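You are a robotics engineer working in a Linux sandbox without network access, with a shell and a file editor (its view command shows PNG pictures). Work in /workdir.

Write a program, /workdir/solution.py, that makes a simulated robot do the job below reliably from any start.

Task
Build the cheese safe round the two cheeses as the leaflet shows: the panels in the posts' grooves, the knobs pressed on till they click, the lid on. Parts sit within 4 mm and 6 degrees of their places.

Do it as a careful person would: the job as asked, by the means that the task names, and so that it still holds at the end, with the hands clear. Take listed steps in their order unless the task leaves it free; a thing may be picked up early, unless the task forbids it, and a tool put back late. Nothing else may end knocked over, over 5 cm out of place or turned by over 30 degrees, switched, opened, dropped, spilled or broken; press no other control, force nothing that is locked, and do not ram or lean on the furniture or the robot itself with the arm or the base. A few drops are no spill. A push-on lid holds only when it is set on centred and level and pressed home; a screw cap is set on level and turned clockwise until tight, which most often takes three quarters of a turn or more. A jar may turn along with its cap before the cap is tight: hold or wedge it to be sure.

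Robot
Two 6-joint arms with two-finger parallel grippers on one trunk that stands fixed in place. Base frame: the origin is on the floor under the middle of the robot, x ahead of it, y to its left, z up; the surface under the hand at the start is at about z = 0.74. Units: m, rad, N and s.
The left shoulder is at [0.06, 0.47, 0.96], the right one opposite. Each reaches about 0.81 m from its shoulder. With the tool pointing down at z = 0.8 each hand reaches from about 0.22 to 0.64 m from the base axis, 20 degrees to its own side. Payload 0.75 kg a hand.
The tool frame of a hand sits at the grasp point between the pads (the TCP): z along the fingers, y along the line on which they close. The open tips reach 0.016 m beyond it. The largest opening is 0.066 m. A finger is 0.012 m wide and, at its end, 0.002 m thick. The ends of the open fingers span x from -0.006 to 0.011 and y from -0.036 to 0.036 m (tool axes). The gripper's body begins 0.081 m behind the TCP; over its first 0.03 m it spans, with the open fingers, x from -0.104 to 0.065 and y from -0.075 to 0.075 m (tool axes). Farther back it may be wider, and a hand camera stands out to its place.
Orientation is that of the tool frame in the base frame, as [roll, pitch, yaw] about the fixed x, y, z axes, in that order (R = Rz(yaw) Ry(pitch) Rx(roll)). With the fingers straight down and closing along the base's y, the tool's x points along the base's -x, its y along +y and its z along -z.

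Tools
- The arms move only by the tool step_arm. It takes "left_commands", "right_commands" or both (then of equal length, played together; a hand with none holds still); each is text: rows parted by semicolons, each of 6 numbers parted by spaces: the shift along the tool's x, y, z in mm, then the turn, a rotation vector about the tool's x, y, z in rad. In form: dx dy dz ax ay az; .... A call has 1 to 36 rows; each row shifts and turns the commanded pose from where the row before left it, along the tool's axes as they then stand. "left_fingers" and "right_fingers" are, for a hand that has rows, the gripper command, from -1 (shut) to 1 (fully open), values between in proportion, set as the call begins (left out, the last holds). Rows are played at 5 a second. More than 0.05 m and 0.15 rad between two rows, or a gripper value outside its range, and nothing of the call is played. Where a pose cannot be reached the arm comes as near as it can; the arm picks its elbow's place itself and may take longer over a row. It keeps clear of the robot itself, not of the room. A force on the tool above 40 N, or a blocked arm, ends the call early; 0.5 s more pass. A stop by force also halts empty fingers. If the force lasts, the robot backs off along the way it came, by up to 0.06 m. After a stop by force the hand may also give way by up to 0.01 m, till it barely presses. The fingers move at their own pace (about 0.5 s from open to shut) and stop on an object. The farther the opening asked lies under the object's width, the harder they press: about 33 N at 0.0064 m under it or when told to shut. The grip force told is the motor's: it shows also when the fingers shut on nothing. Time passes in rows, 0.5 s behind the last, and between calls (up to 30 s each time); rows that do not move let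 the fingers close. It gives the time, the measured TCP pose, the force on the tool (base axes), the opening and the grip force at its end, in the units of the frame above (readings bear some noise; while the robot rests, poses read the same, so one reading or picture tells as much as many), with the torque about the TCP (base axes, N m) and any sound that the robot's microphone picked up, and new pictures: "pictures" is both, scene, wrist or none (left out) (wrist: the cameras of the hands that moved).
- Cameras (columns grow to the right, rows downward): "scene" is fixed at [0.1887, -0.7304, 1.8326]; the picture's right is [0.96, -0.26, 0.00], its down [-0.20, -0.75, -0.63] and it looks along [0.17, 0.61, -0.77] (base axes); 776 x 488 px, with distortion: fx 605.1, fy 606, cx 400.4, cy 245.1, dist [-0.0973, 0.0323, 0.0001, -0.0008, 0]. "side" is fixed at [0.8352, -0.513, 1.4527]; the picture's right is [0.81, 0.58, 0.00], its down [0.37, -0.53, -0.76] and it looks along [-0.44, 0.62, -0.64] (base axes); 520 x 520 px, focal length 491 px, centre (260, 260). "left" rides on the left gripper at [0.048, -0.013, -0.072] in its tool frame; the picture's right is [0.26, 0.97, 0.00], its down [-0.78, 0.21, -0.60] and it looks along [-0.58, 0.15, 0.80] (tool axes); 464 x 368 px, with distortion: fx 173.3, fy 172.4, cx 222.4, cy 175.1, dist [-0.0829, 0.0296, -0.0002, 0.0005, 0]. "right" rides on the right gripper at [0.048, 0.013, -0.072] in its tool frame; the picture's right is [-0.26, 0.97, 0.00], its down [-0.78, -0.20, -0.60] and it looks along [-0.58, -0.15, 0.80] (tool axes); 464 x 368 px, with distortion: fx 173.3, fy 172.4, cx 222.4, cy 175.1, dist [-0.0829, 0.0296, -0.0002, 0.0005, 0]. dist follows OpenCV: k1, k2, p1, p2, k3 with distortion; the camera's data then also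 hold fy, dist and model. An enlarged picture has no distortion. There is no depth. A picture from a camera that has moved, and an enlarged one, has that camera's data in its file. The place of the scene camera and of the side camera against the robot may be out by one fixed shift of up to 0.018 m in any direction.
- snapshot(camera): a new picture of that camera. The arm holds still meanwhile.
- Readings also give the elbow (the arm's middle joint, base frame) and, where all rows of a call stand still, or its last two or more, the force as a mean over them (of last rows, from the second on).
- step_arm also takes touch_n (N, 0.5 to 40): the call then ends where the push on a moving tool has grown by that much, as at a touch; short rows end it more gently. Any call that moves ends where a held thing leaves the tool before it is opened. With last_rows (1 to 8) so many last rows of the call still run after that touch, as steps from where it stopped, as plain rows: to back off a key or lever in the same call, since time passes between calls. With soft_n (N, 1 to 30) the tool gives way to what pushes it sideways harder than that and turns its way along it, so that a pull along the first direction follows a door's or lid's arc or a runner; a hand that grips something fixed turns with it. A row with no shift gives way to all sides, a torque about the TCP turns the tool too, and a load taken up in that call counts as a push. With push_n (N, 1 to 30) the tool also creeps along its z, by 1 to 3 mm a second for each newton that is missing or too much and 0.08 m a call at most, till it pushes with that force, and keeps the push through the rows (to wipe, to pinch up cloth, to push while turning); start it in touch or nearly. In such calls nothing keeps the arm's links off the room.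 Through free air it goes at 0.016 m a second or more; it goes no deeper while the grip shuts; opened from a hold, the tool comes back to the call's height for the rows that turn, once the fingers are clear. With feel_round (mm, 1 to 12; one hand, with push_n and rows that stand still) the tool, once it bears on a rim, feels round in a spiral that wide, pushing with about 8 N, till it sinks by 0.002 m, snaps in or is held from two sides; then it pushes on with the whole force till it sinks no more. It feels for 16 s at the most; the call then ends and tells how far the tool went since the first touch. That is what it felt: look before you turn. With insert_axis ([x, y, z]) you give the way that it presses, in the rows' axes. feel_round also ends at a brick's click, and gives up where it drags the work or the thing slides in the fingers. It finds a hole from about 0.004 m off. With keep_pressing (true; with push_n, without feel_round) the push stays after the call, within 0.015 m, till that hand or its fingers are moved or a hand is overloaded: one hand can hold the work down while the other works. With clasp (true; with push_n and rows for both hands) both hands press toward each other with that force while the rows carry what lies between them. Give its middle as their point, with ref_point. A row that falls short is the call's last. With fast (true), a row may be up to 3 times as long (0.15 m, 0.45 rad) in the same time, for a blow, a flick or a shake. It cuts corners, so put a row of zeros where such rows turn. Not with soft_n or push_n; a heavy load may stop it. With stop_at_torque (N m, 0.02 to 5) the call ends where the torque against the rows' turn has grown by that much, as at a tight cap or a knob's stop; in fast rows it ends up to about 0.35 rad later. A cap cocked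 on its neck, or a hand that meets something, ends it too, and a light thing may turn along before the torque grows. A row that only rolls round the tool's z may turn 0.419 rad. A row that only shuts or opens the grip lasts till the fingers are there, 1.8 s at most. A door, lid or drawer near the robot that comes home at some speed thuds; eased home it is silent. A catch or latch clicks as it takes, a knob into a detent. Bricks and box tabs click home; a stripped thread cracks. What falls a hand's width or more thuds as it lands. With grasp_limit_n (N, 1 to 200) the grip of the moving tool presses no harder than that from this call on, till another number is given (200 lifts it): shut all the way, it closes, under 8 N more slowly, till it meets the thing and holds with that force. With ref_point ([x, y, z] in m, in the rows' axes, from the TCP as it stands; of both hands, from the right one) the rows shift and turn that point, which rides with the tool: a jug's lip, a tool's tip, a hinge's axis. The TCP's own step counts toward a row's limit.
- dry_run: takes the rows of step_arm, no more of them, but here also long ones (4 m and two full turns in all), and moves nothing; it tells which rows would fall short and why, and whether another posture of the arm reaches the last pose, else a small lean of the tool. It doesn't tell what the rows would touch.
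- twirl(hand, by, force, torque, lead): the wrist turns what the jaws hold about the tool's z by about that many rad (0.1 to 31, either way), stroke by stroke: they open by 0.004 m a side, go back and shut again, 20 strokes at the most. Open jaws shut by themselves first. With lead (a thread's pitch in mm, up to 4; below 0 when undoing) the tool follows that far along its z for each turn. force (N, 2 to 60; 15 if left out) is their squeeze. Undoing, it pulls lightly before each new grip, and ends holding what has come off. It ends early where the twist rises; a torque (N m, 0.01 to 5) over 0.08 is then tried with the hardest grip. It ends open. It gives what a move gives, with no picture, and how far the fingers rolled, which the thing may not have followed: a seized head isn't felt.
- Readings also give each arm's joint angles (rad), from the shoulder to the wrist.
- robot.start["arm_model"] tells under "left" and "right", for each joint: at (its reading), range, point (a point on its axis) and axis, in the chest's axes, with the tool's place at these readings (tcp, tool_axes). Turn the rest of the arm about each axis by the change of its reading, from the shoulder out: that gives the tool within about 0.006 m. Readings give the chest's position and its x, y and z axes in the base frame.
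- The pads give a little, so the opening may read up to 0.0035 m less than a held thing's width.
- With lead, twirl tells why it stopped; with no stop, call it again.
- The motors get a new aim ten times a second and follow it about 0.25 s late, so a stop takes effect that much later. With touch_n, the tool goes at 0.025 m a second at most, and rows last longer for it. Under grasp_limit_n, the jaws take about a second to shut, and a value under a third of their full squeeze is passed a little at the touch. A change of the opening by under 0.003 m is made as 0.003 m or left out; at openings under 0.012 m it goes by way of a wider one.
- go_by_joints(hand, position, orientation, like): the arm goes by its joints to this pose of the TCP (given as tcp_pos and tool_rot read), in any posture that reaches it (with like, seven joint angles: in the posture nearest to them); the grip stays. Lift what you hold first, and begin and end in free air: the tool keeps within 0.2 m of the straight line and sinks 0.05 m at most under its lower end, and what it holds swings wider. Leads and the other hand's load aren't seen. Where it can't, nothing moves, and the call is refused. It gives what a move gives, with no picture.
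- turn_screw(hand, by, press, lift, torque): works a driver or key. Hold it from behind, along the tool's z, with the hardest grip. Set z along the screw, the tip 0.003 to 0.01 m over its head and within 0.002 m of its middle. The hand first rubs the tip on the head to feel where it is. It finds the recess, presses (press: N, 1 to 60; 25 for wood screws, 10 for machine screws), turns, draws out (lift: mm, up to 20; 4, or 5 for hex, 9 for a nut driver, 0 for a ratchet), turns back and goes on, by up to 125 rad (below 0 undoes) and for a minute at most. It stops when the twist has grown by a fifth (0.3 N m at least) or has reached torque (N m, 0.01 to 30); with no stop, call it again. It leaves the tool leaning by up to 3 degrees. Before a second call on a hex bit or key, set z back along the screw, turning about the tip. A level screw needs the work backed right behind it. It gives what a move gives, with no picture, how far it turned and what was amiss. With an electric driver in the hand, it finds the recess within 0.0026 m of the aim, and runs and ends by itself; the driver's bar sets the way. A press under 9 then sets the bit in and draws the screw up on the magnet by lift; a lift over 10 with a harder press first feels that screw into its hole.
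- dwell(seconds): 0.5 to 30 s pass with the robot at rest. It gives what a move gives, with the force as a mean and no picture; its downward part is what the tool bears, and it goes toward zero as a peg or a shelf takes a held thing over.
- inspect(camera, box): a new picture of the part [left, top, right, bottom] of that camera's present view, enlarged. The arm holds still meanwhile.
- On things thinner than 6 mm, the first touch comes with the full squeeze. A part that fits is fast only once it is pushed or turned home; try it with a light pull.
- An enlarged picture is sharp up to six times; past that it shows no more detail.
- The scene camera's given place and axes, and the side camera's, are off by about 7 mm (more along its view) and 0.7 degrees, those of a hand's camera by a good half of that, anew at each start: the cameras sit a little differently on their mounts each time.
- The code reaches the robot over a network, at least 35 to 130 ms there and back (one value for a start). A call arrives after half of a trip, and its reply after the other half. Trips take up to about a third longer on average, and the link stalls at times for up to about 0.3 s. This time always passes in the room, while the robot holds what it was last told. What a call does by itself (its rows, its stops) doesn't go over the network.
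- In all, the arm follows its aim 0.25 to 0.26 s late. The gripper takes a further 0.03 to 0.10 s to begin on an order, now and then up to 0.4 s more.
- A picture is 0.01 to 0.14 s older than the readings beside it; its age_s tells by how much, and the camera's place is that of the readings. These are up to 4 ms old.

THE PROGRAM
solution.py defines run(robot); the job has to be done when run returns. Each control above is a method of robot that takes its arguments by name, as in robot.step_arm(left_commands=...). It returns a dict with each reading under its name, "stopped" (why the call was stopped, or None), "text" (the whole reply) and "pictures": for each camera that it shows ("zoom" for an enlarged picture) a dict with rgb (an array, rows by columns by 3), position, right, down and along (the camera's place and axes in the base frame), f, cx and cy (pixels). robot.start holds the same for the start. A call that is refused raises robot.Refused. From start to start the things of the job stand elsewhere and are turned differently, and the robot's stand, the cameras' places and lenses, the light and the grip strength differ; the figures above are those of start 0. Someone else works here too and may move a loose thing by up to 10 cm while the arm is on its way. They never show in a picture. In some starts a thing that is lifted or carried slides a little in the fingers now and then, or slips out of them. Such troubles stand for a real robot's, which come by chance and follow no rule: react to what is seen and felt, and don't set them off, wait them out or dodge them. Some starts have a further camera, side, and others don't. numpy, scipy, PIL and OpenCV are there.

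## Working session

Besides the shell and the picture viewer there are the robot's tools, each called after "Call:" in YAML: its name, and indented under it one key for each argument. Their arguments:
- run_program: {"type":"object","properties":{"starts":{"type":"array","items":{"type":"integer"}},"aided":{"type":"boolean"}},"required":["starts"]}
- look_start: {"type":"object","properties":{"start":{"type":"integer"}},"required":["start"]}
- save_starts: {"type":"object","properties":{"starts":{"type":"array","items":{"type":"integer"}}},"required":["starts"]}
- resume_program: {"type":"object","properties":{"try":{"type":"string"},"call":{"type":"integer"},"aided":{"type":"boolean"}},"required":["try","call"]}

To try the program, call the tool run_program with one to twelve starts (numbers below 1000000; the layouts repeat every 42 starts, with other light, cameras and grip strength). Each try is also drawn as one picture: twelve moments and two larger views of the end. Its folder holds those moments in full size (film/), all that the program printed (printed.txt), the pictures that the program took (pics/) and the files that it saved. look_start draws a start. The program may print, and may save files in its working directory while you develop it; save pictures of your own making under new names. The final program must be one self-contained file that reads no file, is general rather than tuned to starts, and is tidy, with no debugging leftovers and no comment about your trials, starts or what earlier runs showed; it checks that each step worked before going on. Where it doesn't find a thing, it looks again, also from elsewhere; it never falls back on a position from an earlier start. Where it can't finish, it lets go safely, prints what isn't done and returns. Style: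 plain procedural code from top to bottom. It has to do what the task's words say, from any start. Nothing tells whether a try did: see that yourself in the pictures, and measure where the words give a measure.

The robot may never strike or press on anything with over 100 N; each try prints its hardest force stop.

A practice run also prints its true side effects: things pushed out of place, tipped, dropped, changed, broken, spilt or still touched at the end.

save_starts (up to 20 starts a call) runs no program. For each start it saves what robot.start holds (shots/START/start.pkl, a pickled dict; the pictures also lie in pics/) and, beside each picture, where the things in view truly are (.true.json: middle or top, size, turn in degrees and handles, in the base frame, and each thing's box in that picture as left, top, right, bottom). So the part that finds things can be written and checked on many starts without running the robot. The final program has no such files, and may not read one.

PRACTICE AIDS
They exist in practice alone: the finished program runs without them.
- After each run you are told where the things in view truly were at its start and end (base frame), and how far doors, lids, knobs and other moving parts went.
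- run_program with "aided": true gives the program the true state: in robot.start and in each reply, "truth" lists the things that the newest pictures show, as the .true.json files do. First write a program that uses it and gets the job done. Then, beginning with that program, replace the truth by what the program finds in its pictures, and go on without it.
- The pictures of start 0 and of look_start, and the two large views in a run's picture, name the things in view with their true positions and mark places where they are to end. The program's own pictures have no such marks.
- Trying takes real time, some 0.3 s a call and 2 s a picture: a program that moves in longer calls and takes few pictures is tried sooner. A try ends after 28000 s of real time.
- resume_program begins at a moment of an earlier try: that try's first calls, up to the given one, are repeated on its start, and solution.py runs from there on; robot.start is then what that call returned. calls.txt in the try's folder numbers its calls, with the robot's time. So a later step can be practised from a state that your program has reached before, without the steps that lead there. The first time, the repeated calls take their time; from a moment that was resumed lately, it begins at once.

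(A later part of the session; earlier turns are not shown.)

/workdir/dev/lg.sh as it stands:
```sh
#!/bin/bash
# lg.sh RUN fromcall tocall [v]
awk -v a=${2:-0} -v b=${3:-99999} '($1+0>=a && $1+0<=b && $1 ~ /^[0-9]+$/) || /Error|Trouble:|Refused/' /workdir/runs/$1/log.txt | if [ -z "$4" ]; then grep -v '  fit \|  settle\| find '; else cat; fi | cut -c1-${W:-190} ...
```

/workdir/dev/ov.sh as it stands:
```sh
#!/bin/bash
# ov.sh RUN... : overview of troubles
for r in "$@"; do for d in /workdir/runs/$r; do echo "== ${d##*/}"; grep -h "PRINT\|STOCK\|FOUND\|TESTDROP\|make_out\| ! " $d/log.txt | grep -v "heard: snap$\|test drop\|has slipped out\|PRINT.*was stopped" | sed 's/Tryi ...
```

Call:
run_program:
  starts: [308,309,310,311,312,313,314,315,316,317]

```text
start 308: the program ran to its end; ended at 1999 s after 1643 calls; force stops 0; side effects: none; picture: runs/041_start308/film.png
truly, at the start (base frame, m): cheese safe base middle [0.498, 0.003, 0.754], turned -91.0 degrees; grooved corner post middle [0.334, 0.363, 0.823], turned -92.0 degrees; grooved corner post middle [0.332, 0.307, 0.823], turned 178.0 degrees; grooved corner post middle [0.33, 0.251, 0.823], turned 178.0 degrees; grooved corner post middle [0.328, 0.196, 0.823], turned -2.0 degrees; gauze panel middle [0.324, -0.222, 0.802], turned -94.0 degrees; gauze panel middle [0.366, -0.225, 0.802], turned -94.0 degrees; gauze panel middle [0.408, -0.228, 0.802], turned -94.0 degrees; gauze panel middle [0.45, -0.231, 0.802], turned -94.0 degrees; small clay saucer middle [0.424, 0.543, 0.75], turned 3.0 degrees; small hard cheese middle [0.604, -0.446, 0.762], turned -116.0 degrees; small clay saucer middle [0.537, 0.461, 0.75], turned 119.0 degrees; small hard cheese middle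 [0.405, -0.406, 0.762], turned 40.0 degrees; top frame middle [0.545, 0.246, 0.746], turned 5.0 degrees; green safe lid middle [0.587, -0.252, 0.758], turned -112.0 degrees; red corner knob middle [0.35, 0.049, 0.751], turned 99.0 degrees
truly, at the end (base frame, m): cheese safe base middle [0.48, 0.293, 0.754], turned -91.0 degrees; grooved corner post middle [0.564, 0.206, 0.829], turned 89.0 degrees; grooved corner post middle [0.397, 0.379, 0.829], turned -90.0 degrees; grooved corner post middle [0.394, 0.209, 0.829], turned -1.0 degrees; gauze panel middle [0.566, 0.292, 0.825], turned -91.0 degrees; gauze panel middle [0.396, 0.294, 0.825], turned -91.0 degrees; gauze panel middle [0.478, 0.207, 0.825], turned -1.0 degrees; gauze panel middle [0.482, 0.378, 0.825], turned -1.0 degrees; small clay saucer middle [0.45, 0.324, 0.76], turned -70.0 degrees; small hard cheese middle [0.511, 0.261, 0.777], turned -37.0 degrees; small clay saucer middle [0.51, 0.262, 0.76], turned 129.0 degrees; small hard cheese middle [0.451, 0.325, 0.777], turned -144.0 degrees; top frame middle [0.481, 0.292, 0.89], turned -1.0 degrees; green safe lid middle [0.48, 0.293, 0.907], turned -91.0 degrees; red corner knob middle [0.394, 0.209, 0.907], turned 119.0 degrees; red corner knob middle [0.567, 0.376, 0.907], turned -82.0 degrees
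The cheese safe is built.

start 309: the program ran to its end; ended at 1868 s after 1553 calls; force stops 0; side effects: none; picture: runs/041_start309/film.png
truly, at the start (base frame, m): cheese safe base middle [0.489, 0.056, 0.754], turned -91.0 degrees; grooved corner post middle [0.367, 0.377, 0.823], turned -88.0 degrees; grooved corner post middle [0.369, 0.321, 0.823], turned -178.0 degrees; grooved corner post middle [0.371, 0.265, 0.823], turned -178.0 degrees; grooved corner post middle [0.373, 0.21, 0.823], turned 2.0 degrees; gauze panel middle [0.309, -0.177, 0.802], turned -87.0 degrees; gauze panel middle [0.35, -0.175, 0.802], turned -87.0 degrees; gauze panel middle [0.392, -0.173, 0.802], turned -87.0 degrees; gauze panel middle [0.434, -0.171, 0.802], turned -87.0 degrees; small clay saucer middle [0.368, 0.532, 0.75], turned -162.0 degrees; small hard cheese middle [0.412, -0.402, 0.762], turned 87.0 degrees; small clay saucer middle [0.624, 0.487, 0.75], turned 127.0 degrees; small hard cheese middle [0.532, -0.298, 0.762], turned 30.0 degrees; top frame middle [0.525, 0.286, 0.746], turned -89.0 degrees; green safe lid middle [0.688, -0.255, 0.758], turned -5.0 degrees; red corner knob middle [0.623, -0.011, 0.751], turned 159.0 degrees
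truly, at the end (base frame, m): cheese safe base middle [0.514, 0.37, 0.754], turned -75.0 degrees; grooved corner post middle [0.618, 0.31, 0.829], turned 105.0 degrees; grooved corner post middle [0.574, 0.474, 0.829], turned -165.0 degrees; grooved corner post middle [0.41, 0.43, 0.829], turned -75.0 degrees; grooved corner post middle [0.454, 0.265, 0.829], turned 15.0 degrees; gauze panel middle [0.596, 0.392, 0.825], turned -75.0 degrees; gauze panel middle [0.432, 0.348, 0.825], turned -75.0 degrees; gauze panel middle [0.535, 0.287, 0.825], turned 15.0 degrees; gauze panel middle [0.491, 0.452, 0.825], turned 15.0 degrees; small clay saucer middle [0.476, 0.391, 0.76], turned 121.0 degrees; small hard cheese middle [0.552, 0.348, 0.777], turned 173.0 degrees; small clay saucer middle [0.55, 0.347, 0.76], turned 150.0 degrees; small hard cheese middle [0.476, 0.392, 0.777], turned 14.0 degrees; top frame middle [0.514, 0.37, 0.89], turned -75.0 degrees; green safe lid middle [0.513, 0.37, 0.907], turned 15.0 degrees; red corner knob middle [0.574, 0.474, 0.907], turned -127.0 degrees
The cheese safe is built.

start 310: the program ran to its end; ended at 1656 s after 1397 calls; force stops 0; side effects: none; picture: runs/041_start310/film.png
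truly, at the start (base frame, m): cheese safe base middle [0.497, 0.151, 0.754], turned -91.0 degrees; grooved corner post middle [0.315, 0.464, 0.823], turned -83.0 degrees; grooved corner post middle [0.322, 0.408, 0.823], turned -173.0 degrees; grooved corner post middle [0.329, 0.352, 0.823], turned -173.0 degrees; grooved corner post middle [0.336, 0.297, 0.823], turned 7.0 degrees; gauze panel middle [0.333, -0.08, 0.802], turned -83.0 degrees; gauze panel middle [0.375, -0.075, 0.802], turned -83.0 degrees; gauze panel middle [0.416, -0.069, 0.802], turned -83.0 degrees; gauze panel middle [0.458, -0.064, 0.802], turned -83.0 degrees; small clay saucer middle [0.389, 0.62, 0.75], turned -89.0 degrees; small hard cheese middle [0.333, -0.234, 0.762], turned 177.0 degrees; small clay saucer middle [0.66, 0.562, 0.75], turned -154.0 degrees; small hard cheese middle [0.349, -0.317, 0.762], turned 170.0 degrees; top frame middle [0.533, 0.385, 0.746], turned -89.0 degrees; green safe lid middle [0.584, -0.201, 0.758], turned 89.0 degrees; red corner knob middle [0.311, 0.219, 0.751], turned 80.0 degrees
truly, at the end (base frame, m): cheese safe base middle [0.475, 0.35, 0.754], turned -83.0 degrees; grooved corner post middle [0.57, 0.275, 0.829], turned 96.0 degrees; grooved corner post middle [0.381, 0.424, 0.829], turned -83.0 degrees; grooved corner post middle [0.401, 0.255, 0.829], turned 6.0 degrees; gauze panel middle [0.465, 0.434, 0.825], turned 7.0 degrees; gauze panel middle [0.485, 0.265, 0.825], turned 7.0 degrees; gauze panel middle [0.56, 0.36, 0.825], turned -83.0 degrees; gauze panel middle [0.391, 0.34, 0.825], turned -83.0 degrees; small clay saucer middle [0.508, 0.323, 0.76], turned -114.0 degrees; small hard cheese middle [0.509, 0.322,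 0.777], turned 134.0 degrees; small clay saucer middle [0.44, 0.377, 0.76], turned -78.0 degrees; small hard cheese middle [0.441, 0.377, 0.777], turned 49.0 degrees; top frame middle [0.475, 0.35, 0.89], turned -83.0 degrees; green safe lid middle [0.475, 0.349, 0.907], turned 96.0 degrees; red corner knob middle [0.401, 0.256, 0.907], turned 170.0 degrees; red corner knob middle [0.569, 0.275, 0.907], turned -44.0 degrees
The cheese safe is built.

start 311: the program ran to its end; ended at 2070 s after 1671 calls; force stops 0; side effects: none; picture: runs/041_start311/film.png
truly, at the start (base frame, m): cheese safe base middle [0.567, 0.141, 0.754], turned -87.0 degrees; grooved corner post middle [0.395, 0.469, 0.823], turned -90.0 degrees; grooved corner post middle [0.395, 0.413, 0.823], turned 180.0 degrees; grooved corner post middle [0.395, 0.357, 0.823], turned 180.0 degrees; grooved corner post middle [0.395, 0.301, 0.823], turned 0.0 degrees; gauze panel middle [0.383, -0.076, 0.802], turned -89.0 degrees; gauze panel middle [0.425, -0.075, 0.802], turned -89.0 degrees; gauze panel middle [0.467, -0.075, 0.802], turned -89.0 degrees; gauze panel middle [0.509, -0.074, 0.802], turned -89.0 degrees; small clay saucer middle [0.408, 0.604, 0.75], turned -166.0 degrees; small hard cheese middle [0.43, -0.318, 0.762], turned -2.0 degrees; small clay saucer middle [0.641, 0.653, 0.75], turned -26.0 degrees; small hard cheese middle [0.579, -0.038, 0.762], turned -2.0 degrees; top frame middle [0.596, 0.379, 0.746], turned -86.0 degrees; green safe lid middle [0.647, -0.193, 0.758], turned -73.0 degrees; red corner knob middle [0.461, 0.384, 0.751], turned -16.0 degrees
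truly, at the end (base frame, m): cheese safe base middle [0.539, 0.294, 0.754], turned -87.0 degrees; grooved corner post middle [0.62, 0.384, 0.829], turned -177.0 degrees; grooved corner post middle [0.628, 0.214, 0.829], turned 92.0 degrees; grooved corner post middle [0.45, 0.375, 0.829], turned -87.0 degrees; grooved corner post middle [0.458, 0.205, 0.829], turned 3.0 degrees; gauze panel middle [0.534, 0.379, 0.825], turned 3.0 degrees; gauze panel middle [0.542, 0.209, 0.825], turned 3.0 degrees; gauze panel middle [0.624, 0.299, 0.825], turned -87.0 degrees; gauze panel middle [0.455, 0.29, 0.825], turned -87.0 degrees; small clay saucer middle [0.57, 0.264, 0.76], turned -153.0 degrees; small hard cheese middle [0.571, 0.265, 0.777], turned -8.0 degrees; small clay saucer middle [0.507, 0.324, 0.76], turned -14.0 degrees; small hard cheese middle [0.508, 0.324, 0.777], turned 11.0 degrees; top frame middle [0.54, 0.294, 0.89], turned -87.0 degrees; green safe lid middle [0.539, 0.294, 0.907], turned 3.0 degrees; red corner knob middle [0.45, 0.375, 0.907], turned -60.0 degrees
The cheese safe is built.

start 312: the program ran to its end; ended at 1955 s after 1503 calls; force stops 0; side effects: none; picture: runs/041_start312/film.png
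truly, at the start (base frame, m): cheese safe base middle [0.537, 0.053, 0.754], turned -88.0 degrees; grooved corner post middle [0.327, 0.385, 0.823], turned -93.0 degrees; grooved corner post middle [0.325, 0.33, 0.823], turned 177.0 degrees; grooved corner post middle [0.322, 0.274, 0.823], turned 177.0 degrees; grooved corner post middle [0.32, 0.218, 0.823], turned -3.0 degrees; gauze panel middle [0.311, -0.195, 0.802], turned -92.0 degrees; gauze panel middle [0.353, -0.197, 0.802], turned -92.0 degrees; gauze panel middle [0.395, -0.198, 0.802], turned -92.0 degrees; gauze panel middle [0.437, -0.199, 0.802], turned -92.0 degrees; small clay saucer middle [0.322, 0.529, 0.75], turned -121.0 degrees; small hard cheese middle [0.405, -0.362, 0.762], turned 137.0 degrees; small clay saucer middle [0.572, 0.484, 0.75], turned -4.0 degrees; small hard cheese middle [0.541, -0.29, 0.762], turned -77.0 degrees; top frame middle [0.514, 0.291, 0.746], turned 172.0 degrees; green safe lid middle [0.555, -0.151, 0.758], turned -91.0 degrees; red corner knob middle [0.349, 0.075, 0.751], turned 88.0 degrees
truly, at the end (base frame, m): cheese safe base middle [0.464, 0.25, 0.754], turned -92.0 degrees; grooved corner post middle [0.553, 0.332, 0.829], turned 178.0 degrees; grooved corner post middle [0.547, 0.162, 0.829], turned 88.0 degrees; grooved corner post middle [0.383, 0.338, 0.829], turned -92.0 degrees; grooved corner post middle [0.377, 0.168, 0.829], turned -3.0 degrees; gauze panel middle [0.55, 0.247, 0.825], turned 88.0 degrees; gauze panel middle [0.38, 0.253, 0.825], turned -92.0 degrees; gauze panel middle [0.461, 0.165, 0.825], turned -2.0 degrees; gauze panel middle [0.468, 0.335, 0.825], turned -2.0 degrees; small clay saucer middle [0.434, 0.281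, 0.76], turned 125.0 degrees; small hard cheese middle [0.435, 0.281, 0.777], turned -76.0 degrees; small clay saucer middle [0.493, 0.219, 0.76], turned -95.0 degrees; small hard cheese middle [0.493, 0.217, 0.777], turned -29.0 degrees; top frame middle [0.465, 0.25, 0.89], turned 178.0 degrees; green safe lid middle [0.464, 0.249, 0.907], turned -92.0 degrees; red corner knob middle [0.552, 0.332, 0.907], turned 124.0 degrees
The cheese safe is built.

start 313: the program ran to its end; ended at 2152 s after 1652 calls; force stops 0; side effects: none; picture: runs/041_start313/film.png
truly, at the start (base frame, m): cheese safe base middle [0.554, 0.001, 0.754], turned -87.0 degrees; grooved corner post middle [0.416, 0.324, 0.823], turned -105.0 degrees; grooved corner post middle [0.401, 0.269, 0.823], turned 165.0 degrees; grooved corner post middle [0.387, 0.215, 0.823], turned 165.0 degrees; grooved corner post middle [0.373, 0.161, 0.823], turned -15.0 degrees; gauze panel middle [0.378, -0.246, 0.802], turned -75.0 degrees; gauze panel middle [0.419, -0.235, 0.802], turned -75.0 degrees; gauze panel middle [0.459, -0.224, 0.802], turned -75.0 degrees; gauze panel middle [0.5, -0.213, 0.802], turned -75.0 degrees; small clay saucer middle [0.403, 0.435, 0.75], turned 54.0 degrees; small hard cheese middle [0.593, -0.431, 0.762], turned 139.0 degrees; small clay saucer middle [0.635, 0.424, 0.75], turned -9.0 degrees; small hard cheese middle [0.476, -0.472, 0.762], turned 59.0 degrees; top frame middle [0.574, 0.241, 0.746], turned -6.0 degrees; green safe lid middle [0.668, -0.267, 0.758], turned 78.0 degrees; red corner knob middle [0.359, 0.022, 0.751], turned -136.0 degrees
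truly, at the end (base frame, m): cheese safe base middle [0.548, 0.408, 0.754], turned -71.0 degrees; grooved corner post middle [0.6, 0.517, 0.829], turned -161.0 degrees; grooved corner post middle [0.656, 0.356, 0.829], turned 109.0 degrees; grooved corner post middle [0.44, 0.461, 0.829], turned -70.0 degrees; grooved corner post middle [0.496, 0.3, 0.829], turned 19.0 degrees; gauze panel middle [0.575, 0.328, 0.825], turned -161.0 degrees; gauze panel middle [0.468, 0.38, 0.825], turned -71.0 degrees; gauze panel middle [0.628, 0.437, 0.825], turned -71.0 degrees; gauze panel middle [0.52, 0.489, 0.825], turned -161.0 degrees; small clay saucer middle [0.509, 0.427, 0.76], turned -159.0 degrees; small hard cheese middle [0.509, 0.427, 0.777], turned -69.0 degrees; small clay saucer middle [0.586, 0.388, 0.76], turned 20.0 degrees; small hard cheese middle [0.587, 0.389, 0.777], turned 166.0 degrees; top frame middle [0.549, 0.408, 0.89], turned 19.0 degrees; green safe lid middle [0.548, 0.408, 0.907], turned 109.0 degrees; red corner knob middle [0.496, 0.3, 0.907], turned -98.0 degrees
The cheese safe is built.

start 314: the program ran to its end; ended at 1616 s after 1412 calls; force stops 0; side effects: none; picture: runs/041_start314/film.png
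truly, at the start (base frame, m): cheese safe base middle [0.503, 0.245, 0.754], turned -95.0 degrees; grooved corner post middle [0.343, 0.514, 0.823], turned -94.0 degrees; grooved corner post middle [0.34, 0.458, 0.823], turned 176.0 degrees; grooved corner post middle [0.336, 0.402, 0.823], turned 176.0 degrees; grooved corner post middle [0.333, 0.346, 0.823], turned -4.0 degrees; gauze panel middle [0.332, -0.028, 0.802], turned -90.0 degrees; gauze panel middle [0.374, -0.028, 0.802], turned -90.0 degrees; gauze panel middle [0.416, -0.028, 0.802], turned -90.0 degrees; gauze panel middle [0.458, -0.028, 0.802], turned -90.0 degrees; small clay saucer middle [0.487, 0.683, 0.75], turned 76.0 degrees; small hard cheese middle [0.352, -0.255, 0.762], turned -46.0 degrees; small clay saucer middle [0.339, 0.698, 0.75], turned -18.0 degrees; small hard cheese middle [0.53, -0.278, 0.762], turned -137.0 degrees; top frame middle [0.512, 0.502, 0.746], turned -3.0 degrees; green safe lid middle [0.591, -0.006, 0.758], turned -72.0 degrees; red corner knob middle [0.354, 0.251, 0.751], turned -70.0 degrees
truly, at the end (base frame, m): cheese safe base middle [0.479, 0.383, 0.754], turned -94.0 degrees; grooved corner post middle [0.569, 0.462, 0.829], turned 176.0 degrees; grooved corner post middle [0.557, 0.293, 0.829], turned 87.0 degrees; grooved corner post middle [0.399, 0.473, 0.829], turned -94.0 degrees; grooved corner post middle [0.388, 0.304, 0.829], turned -4.0 degrees; gauze panel middle [0.484, 0.468, 0.825], turned -4.0 degrees; gauze panel middle [0.472, 0.298, 0.825], turned -4.0 degrees; gauze panel middle [0.563, 0.378, 0.825], turned -94.0 degrees; gauze panel middle [0.394, 0.389, 0.825], turned -94.0 degrees; small clay saucer middle [0.506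, 0.35, 0.76], turned 2.0 degrees; small hard cheese middle [0.449, 0.416, 0.777], turned 82.0 degrees; small clay saucer middle [0.448, 0.416, 0.76], turned -50.0 degrees; small hard cheese middle [0.508, 0.35, 0.777], turned -10.0 degrees; top frame middle [0.479, 0.383, 0.89], turned 86.0 degrees; green safe lid middle [0.478, 0.382, 0.907], turned -4.0 degrees; red corner knob middle [0.399, 0.473, 0.907], turned 36.0 degrees
The cheese safe is built.

start 315: the program ran to its end; ended at 2126 s after 1680 calls; force stops 0; side effects: none; picture: runs/041_start315/film.png
truly, at the start (base frame, m): cheese safe base middle [0.557, 0.013, 0.754], turned -88.0 degrees; grooved corner post middle [0.433, 0.331, 0.823], turned -94.0 degrees; grooved corner post middle [0.429, 0.275, 0.823], turned 176.0 degrees; grooved corner post middle [0.426, 0.219, 0.823], turned 176.0 degrees; grooved corner post middle [0.423, 0.163, 0.823], turned -4.0 degrees; gauze panel middle [0.364, -0.223, 0.802], turned -90.0 degrees; gauze panel middle [0.406, -0.224, 0.802], turned -90.0 degrees; gauze panel middle [0.448, -0.224, 0.802], turned -90.0 degrees; gauze panel middle [0.49, -0.224, 0.802], turned -90.0 degrees; small clay saucer middle [0.385, 0.433, 0.75], turned -101.0 degrees; small hard cheese middle [0.562, -0.482, 0.762], turned -22.0 degrees; small clay saucer middle [0.603, 0.513, 0.75], turned 173.0 degrees; small hard cheese middle [0.472, -0.378, 0.762], turned 27.0 degrees; top frame middle [0.597, 0.321, 0.746], turned -98.0 degrees; green safe lid middle [0.628, -0.264, 0.758], turned 1.0 degrees; red corner knob middle [0.371, 0.104, 0.751], turned -48.0 degrees
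truly, at the end (base frame, m): cheese safe base middle [0.518, 0.481, 0.754], turned -55.0 degrees; grooved corner post middle [0.637, 0.46, 0.829], turned 126.0 degrees; grooved corner post middle [0.539, 0.599, 0.829], turned -145.0 degrees; grooved corner post middle [0.4, 0.501, 0.829], turned -55.0 degrees; grooved corner post middle [0.498, 0.363, 0.829], turned 34.0 degrees; gauze panel middle [0.587, 0.53, 0.825], turned -55.0 degrees; gauze panel middle [0.449, 0.432, 0.825], turned -55.0 degrees; gauze panel middle [0.568, 0.411, 0.825], turned 35.0 degrees; gauze panel middle [0.469, 0.55, 0.825], turned 35.0 degrees; small clay saucer middle [0.474, 0.488, 0.76], turned -73.0 degrees; small hard cheese middle [0.476, 0.49, 0.777], turned 109.0 degrees; small clay saucer middle [0.56, 0.473, 0.76], turned -141.0 degrees; small hard cheese middle [0.563, 0.473, 0.777], turned 89.0 degrees; top frame middle [0.519, 0.481, 0.89], turned 125.0 degrees; green safe lid middle [0.519, 0.481, 0.907], turned 36.0 degrees; red corner knob middle [0.539, 0.599, 0.907], turned 50.0 degrees
The cheese safe is built.

start 316: the program ran to its end; ended at 1971 s after 1609 calls; force stops 0; side effects: none; picture: runs/041_start316/film.png
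truly, at the start (base frame, m): cheese safe base middle [0.508, 0.039, 0.754], turned -88.0 degrees; grooved corner post middle [0.35, 0.37, 0.823], turned -99.0 degrees; grooved corner post middle [0.34, 0.315, 0.823], turned 171.0 degrees; grooved corner post middle [0.331, 0.259, 0.823], turned 171.0 degrees; grooved corner post middle [0.322, 0.204, 0.823], turned -9.0 degrees; gauze panel middle [0.332, -0.178, 0.802], turned -90.0 degrees; gauze panel middle [0.374, -0.178, 0.802], turned -90.0 degrees; gauze panel middle [0.416, -0.178, 0.802], turned -90.0 degrees; gauze panel middle [0.458, -0.178, 0.802], turned -90.0 degrees; small clay saucer middle [0.376, 0.558, 0.75], turned 51.0 degrees; small hard cheese middle [0.508, -0.32, 0.762], turned -179.0 degrees; small clay saucer middle [0.522, 0.523, 0.75], turned -52.0 degrees; small hard cheese middle [0.397, -0.349, 0.762], turned -137.0 degrees; top frame middle [0.526, 0.276, 0.746], turned 99.0 degrees; green safe lid middle [0.57, -0.165, 0.758], turned -86.0 degrees; red corner knob middle [0.491, 0.44, 0.751], turned 39.0 degrees
truly, at the end (base frame, m): cheese safe base middle [0.486, 0.293, 0.754], turned -99.0 degrees; grooved corner post middle [0.557, 0.196, 0.829], turned 82.0 degrees; grooved corner post middle [0.583, 0.364, 0.829], turned 172.0 degrees; grooved corner post middle [0.414, 0.389, 0.829], turned -99.0 degrees; grooved corner post middle [0.389, 0.221, 0.829], turned -8.0 degrees; gauze panel middle [0.57, 0.28, 0.825], turned -98.0 degrees; gauze panel middle [0.402, 0.306, 0.825], turned -99.0 degrees; gauze panel middle [0.473, 0.209, 0.825], turned -9.0 degrees; gauze panel middle [0.499, 0.377, 0.825], turned -8.0 degrees; small clay saucer middle [0.46, 0.326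, 0.76], turned -25.0 degrees; small hard cheese middle [0.512, 0.259, 0.777], turned 128.0 degrees; small clay saucer middle [0.511, 0.259, 0.76], turned -168.0 degrees; small hard cheese middle [0.46, 0.327, 0.777], turned 82.0 degrees; top frame middle [0.486, 0.292, 0.89], turned 81.0 degrees; green safe lid middle [0.486, 0.293, 0.907], turned -98.0 degrees; red corner knob middle [0.557, 0.196, 0.907], turned -176.0 degrees
The cheese safe is built.

start 317: the program ran to its end; ended at 1706 s after 1415 calls; force stops 0; side effects: none; picture: runs/041_start317/film.png
truly, at the start (base frame, m): cheese safe base middle [0.551, 0.14, 0.754], turned 9.0 degrees; grooved corner post middle [0.322, 0.473, 0.823], turned -89.0 degrees; grooved corner post middle [0.323, 0.417, 0.823], turned -179.0 degrees; grooved corner post middle [0.324, 0.361, 0.823], turned -179.0 degrees; grooved corner post middle [0.326, 0.305, 0.823], turned 1.0 degrees; gauze panel middle [0.333, -0.124, 0.802], turned -83.0 degrees; gauze panel middle [0.375, -0.119, 0.802], turned -83.0 degrees; gauze panel middle [0.417, -0.114, 0.802], turned -83.0 degrees; gauze panel middle [0.458, -0.108, 0.802], turned -83.0 degrees; small clay saucer middle [0.362, 0.622, 0.75], turned 51.0 degrees; small hard cheese middle [0.346, -0.281, 0.762], turned 24.0 degrees; small clay saucer middle [0.516, 0.612, 0.75], turned -99.0 degrees; small hard cheese middle [0.509, -0.333, 0.762], turned -31.0 degrees; top frame middle [0.548, 0.403, 0.746], turned -95.0 degrees; green safe lid middle [0.582, -0.093, 0.758], turned -87.0 degrees; red corner knob middle [0.392, 0.129, 0.751], turned 123.0 degrees
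truly, at the end (base frame, m): cheese safe base middle [0.482, 0.355, 0.754], turned 2.0 degrees; grooved corner post middle [0.564, 0.442, 0.829], turned -178.0 degrees; grooved corner post middle [0.569, 0.273, 0.829], turned 92.0 degrees; grooved corner post middle [0.394, 0.436, 0.829], turned -88.0 degrees; grooved corner post middle [0.4, 0.267, 0.829], turned 2.0 degrees; gauze panel middle [0.484, 0.27, 0.825], turned 2.0 degrees; gauze panel middle [0.567, 0.358, 0.825], turned -88.0 degrees; gauze panel middle [0.397, 0.351, 0.825], turned -88.0 degrees; gauze panel middle [0.479, 0.439, 0.825], turned 2.0 degrees; small clay saucer middle [0.453, 0.322, 0.76], turned 19.0 degrees; small hard cheese middle [0.512, 0.387, 0.777], turned -15.0 degrees; small clay saucer middle [0.512, 0.386, 0.76], turned -159.0 degrees; small hard cheese middle [0.453, 0.322, 0.777], turned 72.0 degrees; top frame middle [0.481, 0.355, 0.89], turned -88.0 degrees; green safe lid middle [0.48, 0.356, 0.907], turned -88.0 degrees; red corner knob middle [0.569, 0.273, 0.907], turned -171.0 degrees
The cheese safe is built.
```

```bash
cd /workdir; W=130 N=9 bash dev/ov.sh '041_*' | grep -v "make_out\|is built"; ls -d runs/04[12]_* | wc -l; diff -r dev/src dev/bak/src_041 && echo same-src; df -h . | tail -1
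```

```text
== 041_start308
 417 576 ! step_arm stopped in row 9 (right hand): the held thing left the tool
 445 620 FOUND cheese [ 377.6 -391.2 762.4] lean 3 askew False on None TRUE None
1046 1302 ! step_arm stopped in row 4 (right hand): the held thing left the tool
1074 1344 FOUND panel [ 360. -226.4 802.2] lean 5 askew False on panel_rack TRUE None
== 041_start309
== 041_start310
 382 572 STOCK moved [('cheese', array([399.6, 103.2, 740.8]))]
 382 572 PRINT the cheese has moved.
== 041_start311
1431 1741 PRINT a straight move is out of reach.
1486 1821 PRINT a straight move is out of reach.
== 041_start312
== 041_start313
 230 397 STOCK moved [('frame', array([564.3, 324.1, 739.7]))]
 230 397 PRINT the frame has moved.
== 041_start314
 509 705 PRINT the cheese does not sit right.
== 041_start315
 420 649 ! step_arm stopped in row 8 (right hand): the held thing left the tool
 448 689 FOUND cheese [ 541.2 -470. 762.5] lean 0 askew False on None TRUE None
 601 900 ! step_arm stopped in row 7 (left hand): the held thing left the tool
 629 944 FOUND cheese [378.9 33.9 761.9] lean 0 askew False on None TRUE None
== 041_start316
 503 717 PRINT the cheese does not sit right.
 531 738 ! step_arm stopped in row 8 (left hand): the held thing left the tool
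 559 779 FOUND cheese [508.5 270.6 777.4] lean 1 askew True on None TRUE None
== 041_start317
10
same-src
/dev/vda        252G   52G   31G  63% /
```

```bash
cd /workdir && W=150 bash dev/lg.sh 041_start311 1405 1500 | head -40; python dev/build.py final && python dev/lint.py && md5sum solution.py && cp solution.py dev/bak/solution_final_042.py
```

```text
1407 1711 lower 0.0 [-0.2 -1.1 -0.2 1. -1.8 1.1] F [-5.7 0.9 4.6]
1412 1716 closed 20.8 27.7
1417 1719 grip moved 0.9 w 20.8
1417 1719 set_into left
1417 1719 ===== set cpu 508 wall 2465
1424 1738 grip moved 0.4 w 20.8
1430 1741 grip moved 0.2 w 20.8
1431 1741 PRINT Trying again: a straight move is out of reach.
1431 1741 ===== recover cpu 509 wall 2487
1436 1743 put_away left
1442 1778 grip moved 1.5 w 20.8
1448 1784 lower 0.0 [ 1.1 -1. -0.7 1.8 3.5 9.7] F [0.3 0.1 6.9]
1453 1788 ===== knob cpu 533 wall 2549
1453 1788 approach left knob [528. 632.1 738.8] tilt 22
1466 1801 lower 0.0 [ 0.2 -0.2 -0.1 -2.2 2.6 3.5] F [-10. -3.4 4. ]
1468 1803 closed 20.5 27.1
1473 1806 grip moved 1.0 w 20.5
1473 1806 set_into left
1473 1806 ===== set cpu 534 wall 2563
1479 1817 grip moved 2.0 w 20.5
1485 1821 grip moved 0.4 w 20.5
1486 1821 PRINT Trying again: a straight move is out of reach.
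1486 1821 ===== recover cpu 536 wall 2580
1491 1823 put_away left
1497 1860 grip moved 1.9 w 20.5
2862 lines
imports ok
unused ['run'] twice []
2863 [(120, 0), (125, 0), (130, 0), (135, 0), (140, 0)]
185acb2366ea70ee7694210af55c8f34  solution.py
```

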